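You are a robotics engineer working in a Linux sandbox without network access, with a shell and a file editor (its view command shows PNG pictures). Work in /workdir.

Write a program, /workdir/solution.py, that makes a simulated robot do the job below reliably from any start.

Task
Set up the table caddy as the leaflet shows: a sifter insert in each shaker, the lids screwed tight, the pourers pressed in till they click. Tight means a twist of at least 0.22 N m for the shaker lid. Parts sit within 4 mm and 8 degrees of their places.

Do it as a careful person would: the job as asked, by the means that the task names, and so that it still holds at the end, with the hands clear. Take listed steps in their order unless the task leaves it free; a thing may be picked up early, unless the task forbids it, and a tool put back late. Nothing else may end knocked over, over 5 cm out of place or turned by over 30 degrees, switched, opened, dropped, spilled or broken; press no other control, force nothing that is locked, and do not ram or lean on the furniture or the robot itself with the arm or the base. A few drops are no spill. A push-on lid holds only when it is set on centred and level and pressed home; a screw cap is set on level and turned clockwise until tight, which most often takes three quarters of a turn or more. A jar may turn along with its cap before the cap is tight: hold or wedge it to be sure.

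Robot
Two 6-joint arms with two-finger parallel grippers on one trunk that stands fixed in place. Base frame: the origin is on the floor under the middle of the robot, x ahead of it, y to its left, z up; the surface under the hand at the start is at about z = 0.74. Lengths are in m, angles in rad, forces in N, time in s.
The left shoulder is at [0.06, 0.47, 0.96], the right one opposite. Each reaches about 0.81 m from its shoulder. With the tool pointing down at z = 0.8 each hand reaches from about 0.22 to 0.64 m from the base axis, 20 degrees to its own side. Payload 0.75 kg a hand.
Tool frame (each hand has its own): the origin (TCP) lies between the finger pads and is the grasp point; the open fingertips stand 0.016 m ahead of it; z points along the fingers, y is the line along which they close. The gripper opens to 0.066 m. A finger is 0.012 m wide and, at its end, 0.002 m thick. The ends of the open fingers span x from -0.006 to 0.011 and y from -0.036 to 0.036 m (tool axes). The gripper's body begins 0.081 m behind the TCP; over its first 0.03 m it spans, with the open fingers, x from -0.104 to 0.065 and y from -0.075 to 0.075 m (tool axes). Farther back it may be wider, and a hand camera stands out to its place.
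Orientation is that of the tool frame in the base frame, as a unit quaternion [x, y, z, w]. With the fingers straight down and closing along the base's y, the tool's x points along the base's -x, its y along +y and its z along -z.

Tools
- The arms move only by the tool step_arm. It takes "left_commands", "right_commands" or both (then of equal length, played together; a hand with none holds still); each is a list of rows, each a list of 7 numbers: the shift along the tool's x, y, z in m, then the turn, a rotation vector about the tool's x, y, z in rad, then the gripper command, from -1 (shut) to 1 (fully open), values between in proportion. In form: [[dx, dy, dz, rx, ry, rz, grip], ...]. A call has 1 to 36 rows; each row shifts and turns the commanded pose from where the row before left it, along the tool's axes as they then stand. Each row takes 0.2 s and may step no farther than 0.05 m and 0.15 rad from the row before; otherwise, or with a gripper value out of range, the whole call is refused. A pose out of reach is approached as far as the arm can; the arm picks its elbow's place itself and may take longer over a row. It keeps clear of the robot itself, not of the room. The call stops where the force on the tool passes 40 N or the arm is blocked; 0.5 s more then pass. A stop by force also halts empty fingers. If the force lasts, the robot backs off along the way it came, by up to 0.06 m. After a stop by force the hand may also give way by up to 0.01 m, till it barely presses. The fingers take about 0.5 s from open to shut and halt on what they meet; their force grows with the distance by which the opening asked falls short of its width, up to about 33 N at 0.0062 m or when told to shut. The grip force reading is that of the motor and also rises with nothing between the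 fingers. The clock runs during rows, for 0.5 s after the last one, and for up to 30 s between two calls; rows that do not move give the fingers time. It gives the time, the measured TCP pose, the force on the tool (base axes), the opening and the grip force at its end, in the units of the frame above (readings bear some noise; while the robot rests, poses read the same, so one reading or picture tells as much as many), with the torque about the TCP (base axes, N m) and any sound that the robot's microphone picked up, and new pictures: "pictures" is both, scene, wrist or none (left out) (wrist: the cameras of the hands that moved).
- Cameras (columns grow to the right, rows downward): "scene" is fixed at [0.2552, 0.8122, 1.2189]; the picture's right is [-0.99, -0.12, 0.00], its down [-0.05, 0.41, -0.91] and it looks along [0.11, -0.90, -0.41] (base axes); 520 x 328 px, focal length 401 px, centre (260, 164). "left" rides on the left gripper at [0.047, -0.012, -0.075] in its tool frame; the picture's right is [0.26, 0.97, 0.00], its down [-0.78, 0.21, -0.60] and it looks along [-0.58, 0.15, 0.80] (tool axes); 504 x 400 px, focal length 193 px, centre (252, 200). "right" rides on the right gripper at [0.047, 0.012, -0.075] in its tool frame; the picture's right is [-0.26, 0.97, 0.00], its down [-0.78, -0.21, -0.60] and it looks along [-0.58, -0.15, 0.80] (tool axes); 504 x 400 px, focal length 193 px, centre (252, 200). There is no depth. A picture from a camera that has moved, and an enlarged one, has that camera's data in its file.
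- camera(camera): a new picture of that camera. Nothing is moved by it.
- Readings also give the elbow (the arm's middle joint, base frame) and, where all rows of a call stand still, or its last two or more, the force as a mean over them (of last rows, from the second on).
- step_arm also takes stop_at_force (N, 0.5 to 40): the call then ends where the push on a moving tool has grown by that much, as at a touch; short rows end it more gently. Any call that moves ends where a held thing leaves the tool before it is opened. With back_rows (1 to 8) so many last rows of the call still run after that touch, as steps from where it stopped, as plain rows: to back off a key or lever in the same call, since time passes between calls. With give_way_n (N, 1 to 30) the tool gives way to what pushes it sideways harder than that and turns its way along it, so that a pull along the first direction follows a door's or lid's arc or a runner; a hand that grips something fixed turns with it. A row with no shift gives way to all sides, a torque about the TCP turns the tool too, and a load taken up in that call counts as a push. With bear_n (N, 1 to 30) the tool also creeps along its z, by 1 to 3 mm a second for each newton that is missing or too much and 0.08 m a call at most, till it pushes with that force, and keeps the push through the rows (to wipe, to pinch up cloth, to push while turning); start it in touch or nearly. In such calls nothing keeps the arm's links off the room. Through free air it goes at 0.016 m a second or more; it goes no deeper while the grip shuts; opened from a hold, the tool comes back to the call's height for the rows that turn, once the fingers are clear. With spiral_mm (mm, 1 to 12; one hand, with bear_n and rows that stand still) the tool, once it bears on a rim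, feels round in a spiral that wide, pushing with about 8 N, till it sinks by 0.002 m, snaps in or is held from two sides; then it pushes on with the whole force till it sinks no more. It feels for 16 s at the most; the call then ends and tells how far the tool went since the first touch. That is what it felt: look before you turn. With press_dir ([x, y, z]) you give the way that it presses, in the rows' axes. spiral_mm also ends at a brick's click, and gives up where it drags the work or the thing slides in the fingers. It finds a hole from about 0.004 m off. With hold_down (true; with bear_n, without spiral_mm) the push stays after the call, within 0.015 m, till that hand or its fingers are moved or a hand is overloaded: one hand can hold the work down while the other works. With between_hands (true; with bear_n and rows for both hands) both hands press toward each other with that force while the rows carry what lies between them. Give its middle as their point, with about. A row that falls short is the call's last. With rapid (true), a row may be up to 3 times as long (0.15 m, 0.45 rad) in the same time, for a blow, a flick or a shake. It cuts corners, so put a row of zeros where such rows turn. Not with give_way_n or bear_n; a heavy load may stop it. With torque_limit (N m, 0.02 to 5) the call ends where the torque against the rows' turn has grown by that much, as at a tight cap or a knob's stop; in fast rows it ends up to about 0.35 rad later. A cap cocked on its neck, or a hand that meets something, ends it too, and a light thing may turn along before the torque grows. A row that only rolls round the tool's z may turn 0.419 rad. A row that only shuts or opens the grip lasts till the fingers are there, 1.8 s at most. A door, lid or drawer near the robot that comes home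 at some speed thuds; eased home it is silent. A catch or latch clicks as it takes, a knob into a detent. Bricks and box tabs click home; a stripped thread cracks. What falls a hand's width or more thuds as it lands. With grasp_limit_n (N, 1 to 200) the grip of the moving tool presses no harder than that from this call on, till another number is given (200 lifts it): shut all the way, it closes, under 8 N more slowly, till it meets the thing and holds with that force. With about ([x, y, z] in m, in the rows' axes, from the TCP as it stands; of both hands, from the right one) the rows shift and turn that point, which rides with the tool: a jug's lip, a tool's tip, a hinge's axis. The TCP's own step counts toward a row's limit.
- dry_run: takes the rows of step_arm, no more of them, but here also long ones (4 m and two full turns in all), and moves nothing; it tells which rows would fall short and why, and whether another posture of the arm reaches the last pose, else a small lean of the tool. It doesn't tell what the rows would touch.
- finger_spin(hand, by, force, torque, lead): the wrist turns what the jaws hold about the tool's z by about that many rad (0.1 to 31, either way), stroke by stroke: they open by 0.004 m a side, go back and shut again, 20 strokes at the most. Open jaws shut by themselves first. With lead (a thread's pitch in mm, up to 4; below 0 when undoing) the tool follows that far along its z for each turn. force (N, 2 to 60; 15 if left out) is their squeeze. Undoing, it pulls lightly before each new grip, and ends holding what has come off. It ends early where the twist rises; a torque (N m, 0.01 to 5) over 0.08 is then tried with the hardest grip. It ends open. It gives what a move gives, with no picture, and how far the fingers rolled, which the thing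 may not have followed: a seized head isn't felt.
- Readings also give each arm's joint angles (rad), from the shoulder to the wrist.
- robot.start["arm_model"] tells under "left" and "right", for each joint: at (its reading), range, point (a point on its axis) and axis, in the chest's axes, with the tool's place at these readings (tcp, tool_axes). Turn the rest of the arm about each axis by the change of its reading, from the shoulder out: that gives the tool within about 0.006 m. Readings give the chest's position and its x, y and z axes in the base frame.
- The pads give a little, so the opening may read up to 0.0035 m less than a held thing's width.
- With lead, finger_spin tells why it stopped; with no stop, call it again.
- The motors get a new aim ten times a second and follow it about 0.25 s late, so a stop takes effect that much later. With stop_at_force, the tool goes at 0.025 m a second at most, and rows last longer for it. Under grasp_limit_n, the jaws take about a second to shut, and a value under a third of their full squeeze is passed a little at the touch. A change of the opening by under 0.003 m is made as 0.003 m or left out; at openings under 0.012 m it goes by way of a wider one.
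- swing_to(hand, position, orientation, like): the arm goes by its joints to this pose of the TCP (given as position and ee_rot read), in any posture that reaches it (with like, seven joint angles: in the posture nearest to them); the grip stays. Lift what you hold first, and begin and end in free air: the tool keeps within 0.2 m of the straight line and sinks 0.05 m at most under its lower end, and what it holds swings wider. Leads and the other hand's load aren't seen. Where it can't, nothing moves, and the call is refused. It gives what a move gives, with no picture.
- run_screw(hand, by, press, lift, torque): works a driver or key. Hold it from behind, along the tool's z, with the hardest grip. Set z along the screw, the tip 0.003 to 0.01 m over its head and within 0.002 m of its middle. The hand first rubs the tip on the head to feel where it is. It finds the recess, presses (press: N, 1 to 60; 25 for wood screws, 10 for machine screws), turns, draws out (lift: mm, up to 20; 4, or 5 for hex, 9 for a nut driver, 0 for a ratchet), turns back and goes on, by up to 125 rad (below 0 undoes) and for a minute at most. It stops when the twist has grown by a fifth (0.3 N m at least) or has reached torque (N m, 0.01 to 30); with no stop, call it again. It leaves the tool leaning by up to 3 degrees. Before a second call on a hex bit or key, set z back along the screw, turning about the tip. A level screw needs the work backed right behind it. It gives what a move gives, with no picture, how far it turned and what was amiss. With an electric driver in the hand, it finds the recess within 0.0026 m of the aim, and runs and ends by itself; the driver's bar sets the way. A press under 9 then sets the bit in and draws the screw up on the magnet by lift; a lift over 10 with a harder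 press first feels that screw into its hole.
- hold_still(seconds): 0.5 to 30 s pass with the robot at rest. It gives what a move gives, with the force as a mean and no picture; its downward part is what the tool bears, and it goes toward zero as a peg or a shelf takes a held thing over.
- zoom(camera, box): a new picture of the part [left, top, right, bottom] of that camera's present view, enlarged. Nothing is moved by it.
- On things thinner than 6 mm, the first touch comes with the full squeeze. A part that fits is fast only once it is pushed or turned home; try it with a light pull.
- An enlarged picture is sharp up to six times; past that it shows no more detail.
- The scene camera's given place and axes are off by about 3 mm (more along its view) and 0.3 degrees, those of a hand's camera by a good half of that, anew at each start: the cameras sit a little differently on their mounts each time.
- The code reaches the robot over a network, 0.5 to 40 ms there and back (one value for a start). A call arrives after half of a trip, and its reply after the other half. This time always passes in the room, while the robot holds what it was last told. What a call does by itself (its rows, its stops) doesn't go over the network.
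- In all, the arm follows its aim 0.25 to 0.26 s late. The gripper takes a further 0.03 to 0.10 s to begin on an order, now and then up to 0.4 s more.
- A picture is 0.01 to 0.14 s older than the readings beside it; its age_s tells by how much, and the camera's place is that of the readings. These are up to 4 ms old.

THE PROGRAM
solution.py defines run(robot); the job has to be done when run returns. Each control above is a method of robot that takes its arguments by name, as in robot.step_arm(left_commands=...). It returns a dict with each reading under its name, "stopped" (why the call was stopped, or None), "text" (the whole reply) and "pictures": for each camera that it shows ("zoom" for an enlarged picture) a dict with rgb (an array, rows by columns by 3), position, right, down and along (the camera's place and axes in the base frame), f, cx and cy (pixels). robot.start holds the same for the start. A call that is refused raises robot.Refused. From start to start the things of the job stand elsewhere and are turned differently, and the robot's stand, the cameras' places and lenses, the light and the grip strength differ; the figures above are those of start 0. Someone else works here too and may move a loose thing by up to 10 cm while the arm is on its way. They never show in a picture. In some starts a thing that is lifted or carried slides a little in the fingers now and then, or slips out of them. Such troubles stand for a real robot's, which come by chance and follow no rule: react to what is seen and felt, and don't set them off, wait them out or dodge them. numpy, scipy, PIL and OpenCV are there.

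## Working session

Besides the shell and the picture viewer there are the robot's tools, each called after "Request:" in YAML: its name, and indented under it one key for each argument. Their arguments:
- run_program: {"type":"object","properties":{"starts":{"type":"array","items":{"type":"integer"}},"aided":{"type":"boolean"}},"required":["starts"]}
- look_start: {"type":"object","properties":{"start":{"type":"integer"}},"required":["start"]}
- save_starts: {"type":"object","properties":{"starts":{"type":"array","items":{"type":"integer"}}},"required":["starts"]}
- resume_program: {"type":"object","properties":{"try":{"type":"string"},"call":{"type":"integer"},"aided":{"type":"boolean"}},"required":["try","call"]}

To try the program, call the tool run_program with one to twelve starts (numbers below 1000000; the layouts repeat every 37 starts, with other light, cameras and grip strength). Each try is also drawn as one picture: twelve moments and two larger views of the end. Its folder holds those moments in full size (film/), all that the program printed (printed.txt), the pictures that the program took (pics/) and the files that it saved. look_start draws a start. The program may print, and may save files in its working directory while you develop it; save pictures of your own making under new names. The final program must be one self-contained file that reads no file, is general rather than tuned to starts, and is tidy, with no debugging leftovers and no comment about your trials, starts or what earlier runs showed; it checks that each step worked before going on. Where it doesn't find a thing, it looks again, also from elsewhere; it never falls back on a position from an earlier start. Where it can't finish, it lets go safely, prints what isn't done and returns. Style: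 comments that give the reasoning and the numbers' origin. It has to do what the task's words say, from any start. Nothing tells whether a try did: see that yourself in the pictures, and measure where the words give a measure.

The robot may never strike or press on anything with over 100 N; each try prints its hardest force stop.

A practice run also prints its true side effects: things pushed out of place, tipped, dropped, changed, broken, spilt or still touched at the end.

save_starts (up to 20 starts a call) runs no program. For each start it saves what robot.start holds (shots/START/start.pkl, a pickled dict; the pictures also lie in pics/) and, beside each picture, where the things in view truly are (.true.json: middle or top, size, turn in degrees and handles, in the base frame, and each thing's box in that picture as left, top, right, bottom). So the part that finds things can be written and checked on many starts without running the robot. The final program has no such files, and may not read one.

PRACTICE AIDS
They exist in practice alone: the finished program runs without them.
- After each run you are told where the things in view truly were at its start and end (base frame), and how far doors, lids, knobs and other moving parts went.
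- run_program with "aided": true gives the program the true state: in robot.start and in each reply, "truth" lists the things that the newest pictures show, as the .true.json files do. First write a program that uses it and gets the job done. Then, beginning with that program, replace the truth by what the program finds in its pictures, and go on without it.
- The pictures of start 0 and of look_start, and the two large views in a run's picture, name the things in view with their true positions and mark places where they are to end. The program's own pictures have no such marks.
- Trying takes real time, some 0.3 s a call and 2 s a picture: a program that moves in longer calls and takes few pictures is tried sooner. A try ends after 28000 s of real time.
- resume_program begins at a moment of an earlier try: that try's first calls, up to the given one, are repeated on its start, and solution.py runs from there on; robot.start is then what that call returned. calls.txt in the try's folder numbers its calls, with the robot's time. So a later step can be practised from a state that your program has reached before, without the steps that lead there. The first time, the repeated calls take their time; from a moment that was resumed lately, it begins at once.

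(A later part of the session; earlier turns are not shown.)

```bash
cd /workdir && ls && wc -l src/*.py dev/*.py
```

```text
build.py
dev
lst.py
lst2.py
m.png
m2.png
mk.sh
mont.py
pics
runs
shots
solution.py
src
start0
   116 src/10_geometry.py
    84 src/20_kinematics.py
   142 src/25_arm.py
   138 src/30_views.py
   162 src/40_calibration.py
   241 src/50_shapes.py
    68 src/55_kinds.py
    94 src/58_world.py
   142 src/60_finding.py
   139 src/62_hand.py
   174 src/64_planning.py
    34 dev/ds.py
    71 dev/fit0.py
    28 dev/fitshape.py
    72 dev/h.py
    85 dev/hx.py
    73 dev/kin.py
    17 dev/meas.py
    16 dev/mkgt.py
    37 dev/reg0.py
    30 dev/reg1.py
     8 dev/show.py
  1520 dev/sol.py
    16 dev/t1.py
    27 dev/t10.py
    11 dev/t11.py
     4 dev/t2.py
    43 dev/t3.py
    14 dev/t4.py
     3 dev/t5.py
    13 dev/t6.py
    27 dev/t7.py
     7 dev/t8.py
    12 dev/t9.py
     9 dev/tcal.py
     9 dev/tcal2.py
    41 dev/tplan.py
    17 dev/vis.py
    12 dev/viz.py
     9 dev/x.py
    17 dev/x_cal.py
    17 dev/x_fric.py
  3799 total
```

```bash
cd /workdir && cat src/00* src/10* src/20* src/25*
```

```text
import copy
import itertools

import cv2
import numpy as np
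from scipy.spatial.transform import Rotation

# ---------------------------------------------------------------- geometry
# A pose is a 4 x 4 matrix in the base frame. Lengths are in m, angles in rad.

UP = np.array([0.0, 0.0, 1.0])
DOWN = np.diag([-1.0, 1.0, -1.0])  # fingers down, closing along the base's y


def rot_x(a):
    c, s = np.cos(a), np.sin(a)
    return np.array([[1, 0, 0], [0, c, -s], [0, s, c]])


def rot_y(a):
    c, s = np.cos(a), np.sin(a)
    return np.array([[c, 0, s], [0, 1, 0], [-s, 0, c]])


def rot_z(a):
    c, s = np.cos(a), np.sin(a)
    return np.array([[c, -s, 0], [s, c, 0], [0, 0, 1]])


def rot(vector):
    return cv2.Rodrigues(np.array(vector, float))[0]


def rotvec(R):
    return Rotation.from_matrix(R).as_rotvec()


def pose(p=(0, 0, 0), R=None):
    T = np.eye(4)
    T[:3, 3] = p
    if R is not None:
        T[:3, :3] = R
    return T


def inv(T):
    return pose(-T[:3, :3].T @ T[:3, 3], T[:3, :3].T)


def apply(T, points):
    return np.asarray(points) @ T[:3, :3].T + T[:3, 3]


def shifted(T, by):
    return pose(T[:3, 3] + by, T[:3, :3])


def nudged(T, twist):
    """T shifted by twist[:3] and turned about its origin by twist[3:], in base axes."""
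    return pose(T[:3, 3] + twist[:3], rot(twist[3:]) @ T[:3, :3])


def between(A, B):
    """The twist that nudges A into B."""
    return np.r_[B[:3, 3] - A[:3, 3], rotvec(B[:3, :3] @ A[:3, :3].T)]


def norm(v):
    return np.linalg.norm(v, axis=-1)


def unit(v):
    return v / (norm(v)[..., None] + 1e-12)


def wrap(a, period=2 * np.pi):
    return (a + period / 2) % period - period / 2


def heading(v):
    return np.arctan2(v[1], v[0])


def compass(a):
    return np.array([np.cos(a), np.sin(a), 0.0])


def tool_axes(yaw, lean=0.0, towards=0.0):
    """Fingers down and turned by yaw, their tips then swung by lean towards a heading."""
    return rot(compass(towards - np.pi / 2) * lean) @ rot_z(yaw) @ DOWN


def grid(*axes):
    return np.stack(np.meshgrid(*axes, indexing="ij"), -1).reshape(-1, len(axes))


def span(half, step):
    """Evenly spaced values from -half to half, zero among them."""
    n = int(round(half / step))
    return np.arange(-n, n + 1) * step


def robust_fit(residual, sigma, scale, x=None, rounds=4):
    """Gauss-Newton with Cauchy weights; the unknowns are held near zero by their sigma.

    Returns the unknowns, the last residuals and the unknowns' covariance."""
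    sigma = np.asarray(sigma, float)
    u = np.zeros(len(sigma)) if x is None else x / sigma
    r = residual(u * sigma)
    J = np.array([(residual((u + 1e-3 * e) * sigma) - r) / 1e-3 for e in np.eye(len(u))]).T
    for _ in range(rounds):
        w = 1 / (scale ** 2 + r ** 2)
        H = (J.T * w) @ J + np.eye(len(u))
        u = u - np.linalg.solve(H, J.T @ (w * r) + u)
        r = residual(u * sigma)
    return u * sigma, r, np.linalg.inv(H) * np.outer(sigma, sigma)
# ---------------------------------------------------------------- the arms' kinematics
# Link lengths as robot.start["arm_model"] gives them. The upper arm has a 0.06 m dog-leg.
UPPER_ARM, FOREARM, HAND = 0.3059, 0.3, 0.1997
DOG_LEG = np.arctan2(0.06, 0.3)
LINK_TO_TOOL = np.array([[0.0, 0, 1], [0, 1, 0], [-1, 0, 0]])
# Joint ranges with a margin; the elbow also stays 0.2 rad short of a straight arm.
JOINT_LOW = np.array([-1.7, -1.2, DOG_LEG + 0.2, -2.6, 0.12, -2.95])
JOINT_HIGH = np.array([1.7, 1.17, 2.6, 2.6, 2.12, 2.95])


class Kinematics:
    """One arm. Joints: shoulder yaw and pitch, elbow, forearm roll, wrist pitch, wrist roll.

    The true joints are the read ones plus constant offsets and a sag that grows with the
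    reach. These, and how the camera sits on its mount, are in `errors` once calibrated."""

    # How large each error may be: six offsets, two sags, the camera's shift and turn.
    SIGMA = np.array([0.02, 0.012, 0.012, 0.05, 0.03, 0.04, 0.01, 0.01] + [0.002] * 3 + [0.003] * 3)

    def __init__(self, name, start):
        self.name = name
        self.side = -1 if name == "left" else 1  # the left arm is the right one mirrored
        self.shoulder = np.array(start["arm_model"][name]["point"][1]) + start["chest position"]
        self.errors = np.zeros(len(self.SIGMA))
        self.cast = np.zeros(3, np.float32)  # its camera's colour cast
        picture = start["pictures"][name]
        self.mount = inv(self.read_pose(start)) @ camera_pose(picture)
        self.focal, self.frame = picture["f"], np.array(picture["rgb"].shape[1::-1])

    def read_pose(self, reply):
        R = Rotation.from_quat(reply[self.name + "_ee_rot"]).as_matrix()
        return pose(reply[self.name + "_position"], R)

    def read_joints(self, reply):
        a, s = reply[self.name + "_joint angles"], self.side
        return np.array([s * a[0], a[1], a[3], s * a[4], a[5], s * a[6]])

    def links(self, q):
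        """The elbow, the wrist and the tool's pose."""
        yaw, rise = rot_z(q[0]), np.pi / 2 - DOG_LEG - q[1]
        forearm = yaw @ rot_y(q[1] + q[2] - np.pi / 2)
        elbow = self.shoulder + yaw @ [UPPER_ARM * np.cos(rise), 0, UPPER_ARM * np.sin(rise)]
        wrist = elbow + FOREARM * forearm[:, 0]
        R = forearm @ rot_x(q[3]) @ rot_y(q[4]) @ rot_x(q[5]) @ LINK_TO_TOOL
        return elbow, wrist, pose(wrist + HAND * R[:, 2], R)

    def forward(self, q):
        return self.links(q)[2]

    def inverse(self, T):
        """Elbow-up joints for poses (..., 4, 4); NaN where the wrist is out of reach."""
        R = T[..., :3, :3]
        w = T[..., :3, 3] - HAND * R[..., 2] - self.shoulder
        c = ((w ** 2).sum(-1) - UPPER_ARM ** 2 - FOREARM ** 2) / (2 * UPPER_ARM * FOREARM)
        bend = np.arccos(np.where(abs(c) < 1, c, np.nan))
        yaw = np.arctan2(w[..., 1], w[..., 0])
        rise = np.arctan2(w[..., 2], np.hypot(w[..., 0], w[..., 1])) + np.arctan2(
            FOREARM * np.sin(bend), UPPER_ARM + FOREARM * np.cos(bend))
        dip = bend - rise
        x = np.stack([np.cos(yaw) * np.cos(dip), np.sin(yaw) * np.cos(dip), -np.sin(dip)], -1)
        y = np.stack([-np.sin(yaw), np.cos(yaw), 0 * yaw], -1)
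        M = np.stack([x, y, np.cross(x, y)], -2) @ R @ LINK_TO_TOOL.T
        return np.stack([yaw, np.pi / 2 - DOG_LEG - rise, bend + DOG_LEG,
                         np.arctan2(M[..., 1, 0], -M[..., 2, 0]),
                         np.arccos(np.clip(M[..., 0, 0], -1, 1)),
                         np.arctan2(M[..., 0, 1], M[..., 0, 2])], -1)

    def offsets(self, q, errors=None):
        e = self.errors if errors is None else errors
        upper, fore = np.sin(q[1] + DOG_LEG), np.sin(q[1] + q[2])  # the links' lever arms
        return e[:6] + [0, e[6] * (upper + fore - 1.5), e[7] * (fore - 1), 0, 0, 0]

    def correction(self, q, errors=None):
        """What turns a pose read at the joints q into the true one."""
        return self.forward(q + self.offsets(q, errors)) @ inv(self.forward(q))

    def remount(self, errors=None):
        """The true camera in the frame of the given one."""
        e = self.errors if errors is None else errors
        return pose(e[8:11], rot(e[11:14]))

    def reaches(self, T):
        q = self.inverse(T) - self.errors[:6]
        return ((q > JOINT_LOW) & (q < JOINT_HIGH)).all(-1)
# ---------------------------------------------------------------- moving an arm
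FULL_GAP = 0.066
# A soft joint rests BIAS short of its aim from gravity, and BAND more from friction in the
# way that it last moved (rad, found by stepping each joint to and fro).
BIAS = np.array([0.0, -0.017, -0.006, 0.0, -0.002, 0.0])
BAND = np.array([0.002, 0.012, 0.005, 0.003, 0.003, 0.002])


class Stopped(Exception):
    """A move ended early: it met something, or the held thing left the fingers."""


class Arm(Kinematics):
    """Moves one arm to true poses. It keeps track of the commanded pose, `aim`."""

    def __init__(self, robot, name):
        super().__init__(name, robot.start)
        self.robot = robot
        self.reply = robot.start
        self.aim = self.read_pose(self.reply)
        self.target = self.joints  # where the joints are meant to be
        self.lead, self.way = BIAS.copy(), np.zeros(6)  # aim minus target, and the last way
        self.opening = FULL_GAP
        self.adrift = False  # whether the aim is only roughly known

    @property
    def joints(self):
        return self.inverse(self.read_pose(self.reply))

    @property
    def pose(self):
        return self.true_pose(self.joints)

    @property
    def gap(self):
        return self.reply[self.name + "_finger_gap"]

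    def true_pose(self, q):
        return self.forward(q + self.offsets(q))

    def joints_for(self, T):
        q = self.inverse(T)
        return q - self.offsets(q - self.errors[:6])

    def rows_to(self, T):
        """Rows from the aim to T, split to keep within 0.05 m and 0.15 rad each."""
        start, twist = self.aim, between(self.aim, T)
        count = int(max(norm(twist[:3]) / 0.049, norm(twist[3:]) / 0.149)) + 1
        rows = []
        for k in range(1, count + 1):
            goal = nudged(start, twist * k / count)
            step = inv(self.aim) @ goal
            rows.append([*step[:3, 3].tolist(), *rotvec(step[:3, :3]).tolist(),
                         2 * float(self.opening) / FULL_GAP - 1])
            self.aim = goal
        return rows

    def send(self, rows, **options):
        for k in range(0, len(rows), 36):
            self.reply = self.robot.step_arm(**{self.name + "_commands": rows[k:k + 36]},
                                             pictures="none", **options)
            if self.reply["stopped"] or "out of reach" in self.reply["text"]:
                self.take_over()
                raise Stopped(self.reply["stopped"] or "out of reach")

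    def take_over(self):
        """After a stop or one of the robot's own skills, it goes on from where the tool is."""
        self.target = self.joints
        self.aim = self.forward(self.target + self.lead)
        self.adrift = True

    def follow(self, path, **options):
        """Goes through these joint places, leading each joint by its friction."""
        rows = []
        for q in path:
            way = np.where(abs(q - self.target) > 0.0007, np.sign(q - self.target), self.way)
            self.lead = np.where(way == self.way, self.lead, BIAS + way * BAND)
            self.target, self.way = q, way
            rows += self.rows_to(self.forward(q + self.lead))
        self.send(rows, **options)

    def line_path(self, start, T, step):
        twist = between(start, T)
        count = int(max(norm(twist[:3]) / step, norm(twist[3:]) / min(0.13, 8 * step))) + 1
        return [self.joints_for(nudged(start, twist * k / count)) for k in range(1, count + 1)]

    def line(self, *poses, step=0.03, **options):
        """Straight lines through these true poses, `step` m in each 0.2 s."""
        path = []
        for start, T in zip((self.true_pose(self.target),) + poses, poses):
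            path += self.line_path(start, T, step)
        self.follow(path, **options)

    def trim(self):
        """After a move in free air: what each joint still misses goes into its lead."""
        usual = BIAS + self.way * BAND
        self.lead = np.clip(self.lead + 0.6 * (self.target - self.joints), usual - 0.012, usual + 0.012)

    def jacobian(self, point):
        """How a point that rides with the tool shifts and turns with each joint."""
        q = self.joints
        local = inv(self.pose) @ pose(point)
        return np.array([between(self.true_pose(q) @ local, self.true_pose(q + 1e-5 * e) @ local) / 1e-5
                         for e in np.eye(6)]).T

    def grip(self, opening, force=None):
        self.opening = float(np.clip(opening, 0, FULL_GAP))
        self.send(self.rows_to(self.aim), **({"grasp_limit_n": force} if force else {}))

    def swing(self, T):
        """To a pose in free air, by the robot's own joint move, which also fixes the aim."""
        self.target, self.way, self.lead = self.joints_for(T), np.zeros(6), BIAS.copy()
        self.aim = self.forward(self.target + self.lead)
        self.reply = self.robot.swing_to(hand=self.name, position=self.aim[:3, 3].tolist(),
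                                         orientation=Rotation.from_matrix(self.aim[:3, :3]).as_quat().tolist())

    def travel(self, T):
        """Along a straight line in joint space."""
        start, goal = self.target, self.joints_for(T)
        probe = [self.forward(start + (goal - start) * k / 8) for k in range(9)]
        twists = np.array([between(a, b) for a, b in zip(probe, probe[1:])])
        count = int(8 * max(norm(twists[:, :3]).max() / 0.04, norm(twists[:, 3:]).max() / 0.135)) + 1
        self.follow([start + (goal - start) * k / count for k in range(1, count + 1)])

    def rest(self):
        """Lets the arm come to rest, since a picture is up to 0.14 s older than its readings."""
        self.reply = self.robot.hold_still(seconds=0.5)

    def look(self, box=None):
        """A picture of this hand's camera, or of a box in it (as shares of its size), enlarged."""
        if box is None:
            return View(self.robot.camera(camera=self.name)["pictures"][self.name], self, self.reply)
        box = np.round(np.tile(self.frame, 2) * box).astype(int).tolist()
        return View(self.robot.zoom(camera=self.name, box=box)["pictures"]["zoom"], self, self.reply)

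    def look_at(self, point, radius):
        """A picture enlarged to a ball round a point."""
        x, y, z = apply(inv(self.pose @ self.mount @ self.remount()), point)
        z = max(z, 0.02)
        half = np.clip(self.focal * radius * norm([x, y, z]) / z ** 2 / self.frame[1], 1 / 12, 1 / 2)
        middle = np.clip(self.focal * np.array([x, y]) / z / self.frame + 0.5, half, 1 - half)
        return self.look(np.r_[middle - half, middle + half])cat: 'src/00*': No such file or directory
```

```bash
cd /workdir && cat src/30* src/40* 
```

```text
# ---------------------------------------------------------------- pictures

def camera_pose(picture):
    u, _, v = np.linalg.svd(np.array([picture["right"], picture["down"], picture["along"]]).T)
    return pose(picture["position"], u @ v)


# The corners of one finger in tool axes, y counted from its pad, as the hand cameras show it.
FINGER = np.array([[x * s, y, z] for s in (1, -1) for x, y, z in
                   [(0.007, 0, 0.016), (0.007, 0.004, 0.016), (0.018, 0.002, -0.056),
                    (0.016, 0.036, -0.05)]])


FINGER_MOUNT = np.array([[x * s, y, z] for s in (1, -1) for x, y, z in
                         [(0.019, 0.003, -0.056), (0.019, 0.003, -0.07), (0.02, 0.018, -0.047),
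                          (0.02, 0.05, -0.047), (0.02, 0.05, -0.07)]])


def sample(image, uv, nearest=False):
    """The image's values at pixel places (..., 2); zero outside."""
    n = uv.size // 2
    flat = np.zeros((-(-max(n, 1) // 1024) * 1024, 2), np.float32)  # remap wants short rows
    flat[:n] = uv.reshape(-1, 2)
    out = cv2.remap(image, flat.reshape(-1, 1024, 2), None,
                    cv2.INTER_NEAREST if nearest else cv2.INTER_LINEAR)
    return out.reshape(len(flat), -1)[:n].reshape(uv.shape[:-1] + image.shape[2:])


def tones(rgb):
    """Red over green, green over blue and lightness, all as logarithms: a surface keeps the
    first two, and a step keeps all three, in bright and in dim light."""
    c = np.log(rgb.astype(np.float32) + 8)
    return c @ np.array([[1, 0, 1 / 3], [-1, 1, 1 / 3], [0, -1, 1 / 3]], np.float32)


def colour_cast(pictures):
    """Most of the room is grey, so the commonest colour in a camera's pictures is its cast."""
    c = np.vstack([tones(cv2.blur(rgb, (5, 5))[::4, ::4]).reshape(-1, 3) for rgb in pictures])
    c = c[(c[:, 2] > 4.2) & (c[:, 2] < 5.4), :2]
    cast = np.median(c, 0)
    for _ in range(5):
        cast = c[norm(c - cast) < 0.08].mean(0)
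    return np.r_[cast, 0].astype(np.float32)


class View:
    """A picture with its camera. `free` is 0 where the camera's own fingers are."""

    def __init__(self, picture, kin=None, reply=None):
        self.rgb = cv2.GaussianBlur(np.asarray(picture["rgb"], np.uint8), (0, 0), 0.6)  # less grain
        self.small = tones(cv2.pyrDown(cv2.pyrDown(self.rgb)))
        self.f = picture["f"]
        self.centre = np.array([picture["cx"], picture["cy"]]) - 0.5  # pixel middles are whole
        self.given = self.T = camera_pose(picture)
        self.kin = kin
        self.free = np.ones(self.rgb.shape[:2], np.uint8)
        if kin:
            self.joints = kin.read_joints(reply)
            self.T = self.true_pose()
            self.mask_fingers(reply[kin.name + "_finger_gap"])

    def copy(self):
        twin = copy.copy(self)
        twin.free = self.free.copy()
        return twin

    def true_pose(self, errors=None):
        return self.kin.correction(self.joints, errors) @ self.given @ self.kin.remount(errors)

    def mask_fingers(self, gap):
        camera = self.kin.mount @ self.kin.remount()
        for side in (1, -1):
            for part in (FINGER, FINGER_MOUNT):
                uv = self.project((part + [0, gap / 2, 0]) * [1, side, 1], camera)
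                hull = cv2.convexHull(np.clip(uv, -3e4, 3e4).astype(np.int32))
                cv2.fillConvexPoly(self.free, hull, 0)
        margin = 2 * int(0.02 * self.f) + 1  # 2 mm at the fingertips, for the mount's error
        self.free = cv2.erode(self.free, np.ones((margin, margin), np.uint8))

    @property
    def eye(self):
        return self.T[:3, 3]

    def project(self, points, T=None):
        T = self.T if T is None else T
        X = (points - T[:3, 3]) @ T[:3, :3]
        return self.f * X[..., :2] / np.maximum(X[..., 2:], 1e-4) + self.centre

    def rays(self, uv):
        xy = (np.asarray(uv, float) - self.centre) / self.f
        return np.concatenate([xy, np.ones_like(xy[..., :1])], -1) @ self.T[:3, :3].T

    def on_level(self, uv, z):
        d = self.rays(uv)
        return self.eye + d * (z - self.eye[2]) / np.minimum(d[..., 2:], -1e-3)

    def sees(self, points):
        return sample(self.free, self.project(points), True) > 0

    def pixel_size(self, point):
        return max((point - self.eye) @ self.T[:3, 2], 0.02) / self.f

    def colours(self, uv):
        return tones(sample(self.rgb, uv)) - self.kin.cast

    def snap(self, points, outward, along, reach, tone=0, towards=None):
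        """Looks for each model edge within `reach` pixels across it.

        tone tells whether its inside is darker (-1) or lighter (1); or `towards` is the way
        that the colour steps going outward. With neither, any step counts.
        Returns the pixels found, the edges' normals there and the steps' strengths."""
        uv = self.project(points)
        t = unit(self.project(points + 1e-3 * along) - uv)
        n = np.stack([t[:, 1], -t[:, 0]], 1)
        n *= np.sign(((self.project(points + 1e-3 * outward) - uv) * n).sum(1))[:, None]
        pitch = max(0.5, reach / 10)
        s = span(reach + 3 * pitch, pitch)
        line = uv[:, None] + n[:, None] * s[:, None]
        c = sum(self.colours(line + k * pitch * t[:, None]) for k in (-2, 0, 2)) / 3
        d = c[:, 4:] + c[:, 3:-1] - c[:, 1:-3] - c[:, :-4]
        if towards is None:
            tone = np.reshape(tone, (-1, 1))
            step = (norm(d[..., :2]) + np.where(tone, -tone * d[..., 2], abs(d[..., 2]))) / 2
        else:
            step = d @ towards / 2
        s = s[2:-2]
        k = (step * np.exp(-0.5 * (s / reach) ** 2))[:, 1:-1].argmax(1) + 1
        a, b, c = (step[np.arange(len(k)), k + j] for j in (-1, 0, 1))
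        offset = s[k] + pitch * np.clip((a - c) / np.minimum(2 * (a - 2 * b + c), -1e-6), -1, 1)
        clear = sample(self.free, line[:, ::3], True).min(1) > 0
        return uv + n * offset[:, None], n, b * clear


def sharpest(views, points, count):
    """For each view and point: whether it is among the few that show the point largest."""
    size = np.array([v.sees(points) * v.f / norm(points - v.eye) for v in views])
    limit = np.sort(size, 0)[-min(count, len(views))]
    return (size >= np.maximum(limit, 0.3 * size.max(0))) & (size > 0)
# ---------------------------------------------------------------- caddy, board and calibration
# Heights of the table and of the yellow board on it, and the caddy's measures. The caddy's
# frame lies in the middle of its top: x runs along the rows, y from the labels to the back.
TABLE_Z, BOARD_Z, CADDY_Z = 0.740, 0.754, 0.782
CADDY_SIZE, BOARD_SIZE = np.array([0.29, 0.16]), np.array([0.32, 0.88])
# Each place as the leaflet shows it: x, y, length and width of the opening.
PLACES = {
    "chilli flakes": (-0.105, -0.042, 0.0465, 0.0465), "oregano": (-0.035, -0.042, 0.0465, 0.0465),
    "cheese": (0.035, -0.042, 0.0465, 0.0465), "salt": (0.105, -0.042, 0.0465, 0.0465),
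    "olive oil": (-0.105, 0.030, 0.0465, 0.0465), "chilli oil": (-0.035, 0.030, 0.0465, 0.0465),
    "vinegar": (0.035, 0.030, 0.0465, 0.0465), "toothpicks": (0.105, 0.020, 0.031, 0.031),
    "card": (0.105, 0.0645, 0.0575, 0.0035),
}
BRIGHTER = np.array([0.0, 0.0, 1.0])
LESS_YELLOW = np.array([-0.5, -1.0, 0.0])


def rectangle(x, y, length, width, step):
    """Points round a level rectangle, with their outward normals."""
    points, normals = [], []
    for k in range(4):
        n, t = compass(k * np.pi / 2), compass((k + 1) * np.pi / 2)
        half, side = (length / 2, width) if k % 2 == 0 else (width / 2, length)
        for s in span(max(side / 2 - step * 0.7, 0), step):
            points.append([x, y, 0] + n * half + t * s)
            normals.append(n)
    return np.array(points), np.array(normals)


POCKET_EDGES = [np.vstack(a) for a in zip(*(rectangle(*p, 0.008) for p in PLACES.values()))]


def flat_pose(x, y, yaw, z):
    return pose([x, y, z], rot_z(yaw))


def board_and_wood(view):
    """Masks of the board's yellow, about (0.07, 0.30) in `tones`, and the caddy's red brown."""
    c = tones(cv2.GaussianBlur(view.rgb, (0, 0), 0.8)) - view.kin.cast
    red, warm = c[..., 0], c[..., 1]
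    board = (warm > 0.17) & (red < 0.45 * warm) & (red > -0.1 * warm)
    wood = (warm > 0.08) & (red > 0.6 * warm) & (red < 3 * warm) & (red > 0.14)
    return board, wood


def from_above(views, masks, z, corner, shape, step):
    """For each cell of a level grid, the share of the views in which a mask covers it."""
    cells = grid(corner[0] + np.arange(shape[0]) * step, corner[1] + np.arange(shape[1]) * step, [z])
    hits, seen = np.zeros(len(cells)), np.zeros(len(cells))
    for view, mask in zip(views, masks):
        uv = view.project(cells)
        weight = sample(view.free, uv, True) / norm(cells - view.eye) ** 2
        hits += weight * sample(mask.astype(np.uint8), uv, True)
        seen += weight
    return (hits / (seen + 1)).reshape(shape).astype(np.float32)


def best_box(share, corner, step, size, yaws):
    """Middle and heading of the box of this size that holds most of a map's patch."""
    best = (-np.inf,)
    n = int(norm(size) / step) | 1
    cells = grid(span(n // 2, 1), span(n // 2, 1), [0]) * step
    for yaw in yaws:
        box = (abs(cells @ rot_z(yaw))[:, :2] < size / 2).all(1).reshape(n, n).astype(np.float32)
        fit = cv2.filter2D(share - 0.4, -1, box, borderType=cv2.BORDER_CONSTANT)
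        i, j = np.unravel_index(fit.argmax(), fit.shape)
        best = max(best, (fit[i, j] / box.sum(), corner[0] + i * step, corner[1] + j * step, yaw))
    return np.array(best[1:]) if best[0] > 0.05 else None


def pocket_match(view, caddies):
    """How well the pockets' rims, dark inside, show at each of these caddy poses."""
    points, normals = POCKET_EDGES
    sides = [view.project(np.einsum("kij,nj->kni", caddies[:, :3, :3], points + s * normals)
                          + caddies[:, None, :3, 3]) for s in (0.002, -0.002)]
    grey = np.log(cv2.GaussianBlur(view.rgb[..., 0], (0, 0), 0.7).astype(np.float32) + 12)
    step = np.clip(sample(grey, sides[0]) - sample(grey, sides[1]), -0.2, 0.2)
    return (step * sample(view.free, sides[0], True) * sample(view.free, sides[1], True)).sum(1)


def search_caddy(view, x, y, yaw, far, turn):
    """The best match near a guess, first in steps of 4 mm and then of 1.5 mm."""
    for shifts, turns in ((span(far, 0.004), span(turn, 0.04)), (span(0.003, 0.0015), span(0.03, 0.015))):
        tries = grid(x + shifts, y + shifts, yaw + turns)
        scores = pocket_match(view, np.array([flat_pose(*t, CADDY_Z) for t in tries]))
        x, y, yaw = tries[scores.argmax()]
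    return scores.max(), flat_pose(x, y, yaw, CADDY_Z)


def board_edges(view, board):
    """The board's outline as this view has it: its foot where the side shows, else its top."""
    points, normals = rectangle(0, 0, *BOARD_SIZE, 0.015)
    side_shows = ((apply(inv(board), view.eye) - points) * normals).sum(1) > 0
    return points - np.outer(side_shows, UP) * (BOARD_Z - TABLE_Z), normals


def calibrate(views, kins):
    """Finds caddy and board, and with them the arms' errors, from all the views together.

    Returns the poses of the caddy and of the board's top, or None."""
    for kin in kins:
        kin.cast = colour_cast([v.rgb for v in views if v.kin is kin])
    corner, shape, step = np.array([0.15, -0.8]), (175, 375), 0.004
    boards, woods = zip(*(board_and_wood(v) for v in views))
    wood = from_above(views, woods, CADDY_Z, corner, shape, step)
    rough = best_box(wood, corner, step, CADDY_SIZE, span(np.pi / 2, 0.04))
    yellow = from_above(views, boards, BOARD_Z, corner, shape, step)
    board = best_box(np.maximum(yellow, wood / 2), corner, step, BOARD_SIZE, span(0.15, 0.015))
    if rough is None or board is None:
        return None

    # Uncalibrated cameras disagree by up to 4 cm, so each view finds the pockets by itself.
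    # The slot and the small pocket tell the caddy's two ends apart.
    good = [v for v in views if v.sees(apply(flat_pose(*rough[:3], CADDY_Z), POCKET_EDGES[0])).mean() > 0.6
            and norm(v.eye[:2] - rough[:2]) < 0.35]
    matches = [[search_caddy(v, *rough[:2], rough[2] + flip, 0.04, 0.12) for v in good] for flip in (0, np.pi)]
    flip = int(np.argmax([sum(score for score, _ in m) for m in matches]))
    found = {v: T for v, (score, T) in zip(good, matches[flip]) if score > 8}
    if any(sum(v.kin is k for v in found) < 2 for k in kins):
        return None

    n = len(Kinematics.SIGMA)
    first = np.r_[np.zeros(2 * n), rough[:2], rough[2] + flip * np.pi, board]
    sigma = np.r_[Kinematics.SIGMA, Kinematics.SIGMA, 0.03, 0.03, 0.1, 0.03, 0.03, 0.1]

    def unpack(x):
        x = first + x
        return ({k: x[i * n:][:n] for i, k in enumerate(kins)},
                flat_pose(*x[-6:-3], CADDY_Z), flat_pose(*x[-3:], BOARD_Z))

    def residual(x):
        errors, caddy, board = unpack(x)
        cameras = {v: v.true_pose(errors[v.kin]) for v in views}
        return np.concatenate([
            ((v.project(apply(caddy if pockets else board, p), cameras[v]) - uv) * normal).sum(1)
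            for v, pockets, p, uv, normal in edges])

    x = np.zeros(len(sigma))
    for k, (pocket_reach, board_reach) in enumerate([(3, 0), (4, 14), (3, 6), (2, 3), (2, 2)]):
        edges = []
        errors, caddy, board = unpack(x)
        for v in views:
            if k > 0 or v in found:
                T = caddy if k > 0 else found[v]
                p, out = POCKET_EDGES[0], POCKET_EDGES[1] @ T[:3, :3].T
                uv, normal, strength = v.snap(apply(T, p), out, np.cross(UP, out), pocket_reach, towards=BRIGHTER)
                ok = (strength > 0.05) & (norm(apply(T, p) - v.eye) < 0.45)
                edges.append((v, True, p[ok], uv[ok], normal[ok]))
            if board_reach:
                p, out = board_edges(v, board)
                out = out @ board[:3, :3].T
                uv, normal, strength = v.snap(apply(board, p), out, np.cross(UP, out), board_reach, towards=LESS_YELLOW)
                ok = (strength > 0.1) & (norm(apply(board, p) - v.eye) < 0.55)
                edges.append((v, False, p[ok], uv[ok], normal[ok]))
        for scale in ([20, 3, 1] if k == 0 else [pocket_reach / 2.5]):
            x, r, _ = robust_fit(residual, sigma, scale, x)
        errors, caddy, board = unpack(x)
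        for kin in kins:
            kin.errors = errors[kin]
        for v in views:
            v.T = v.true_pose()
    return (caddy, board) if np.median(abs(r)) < 0.7 else None
```

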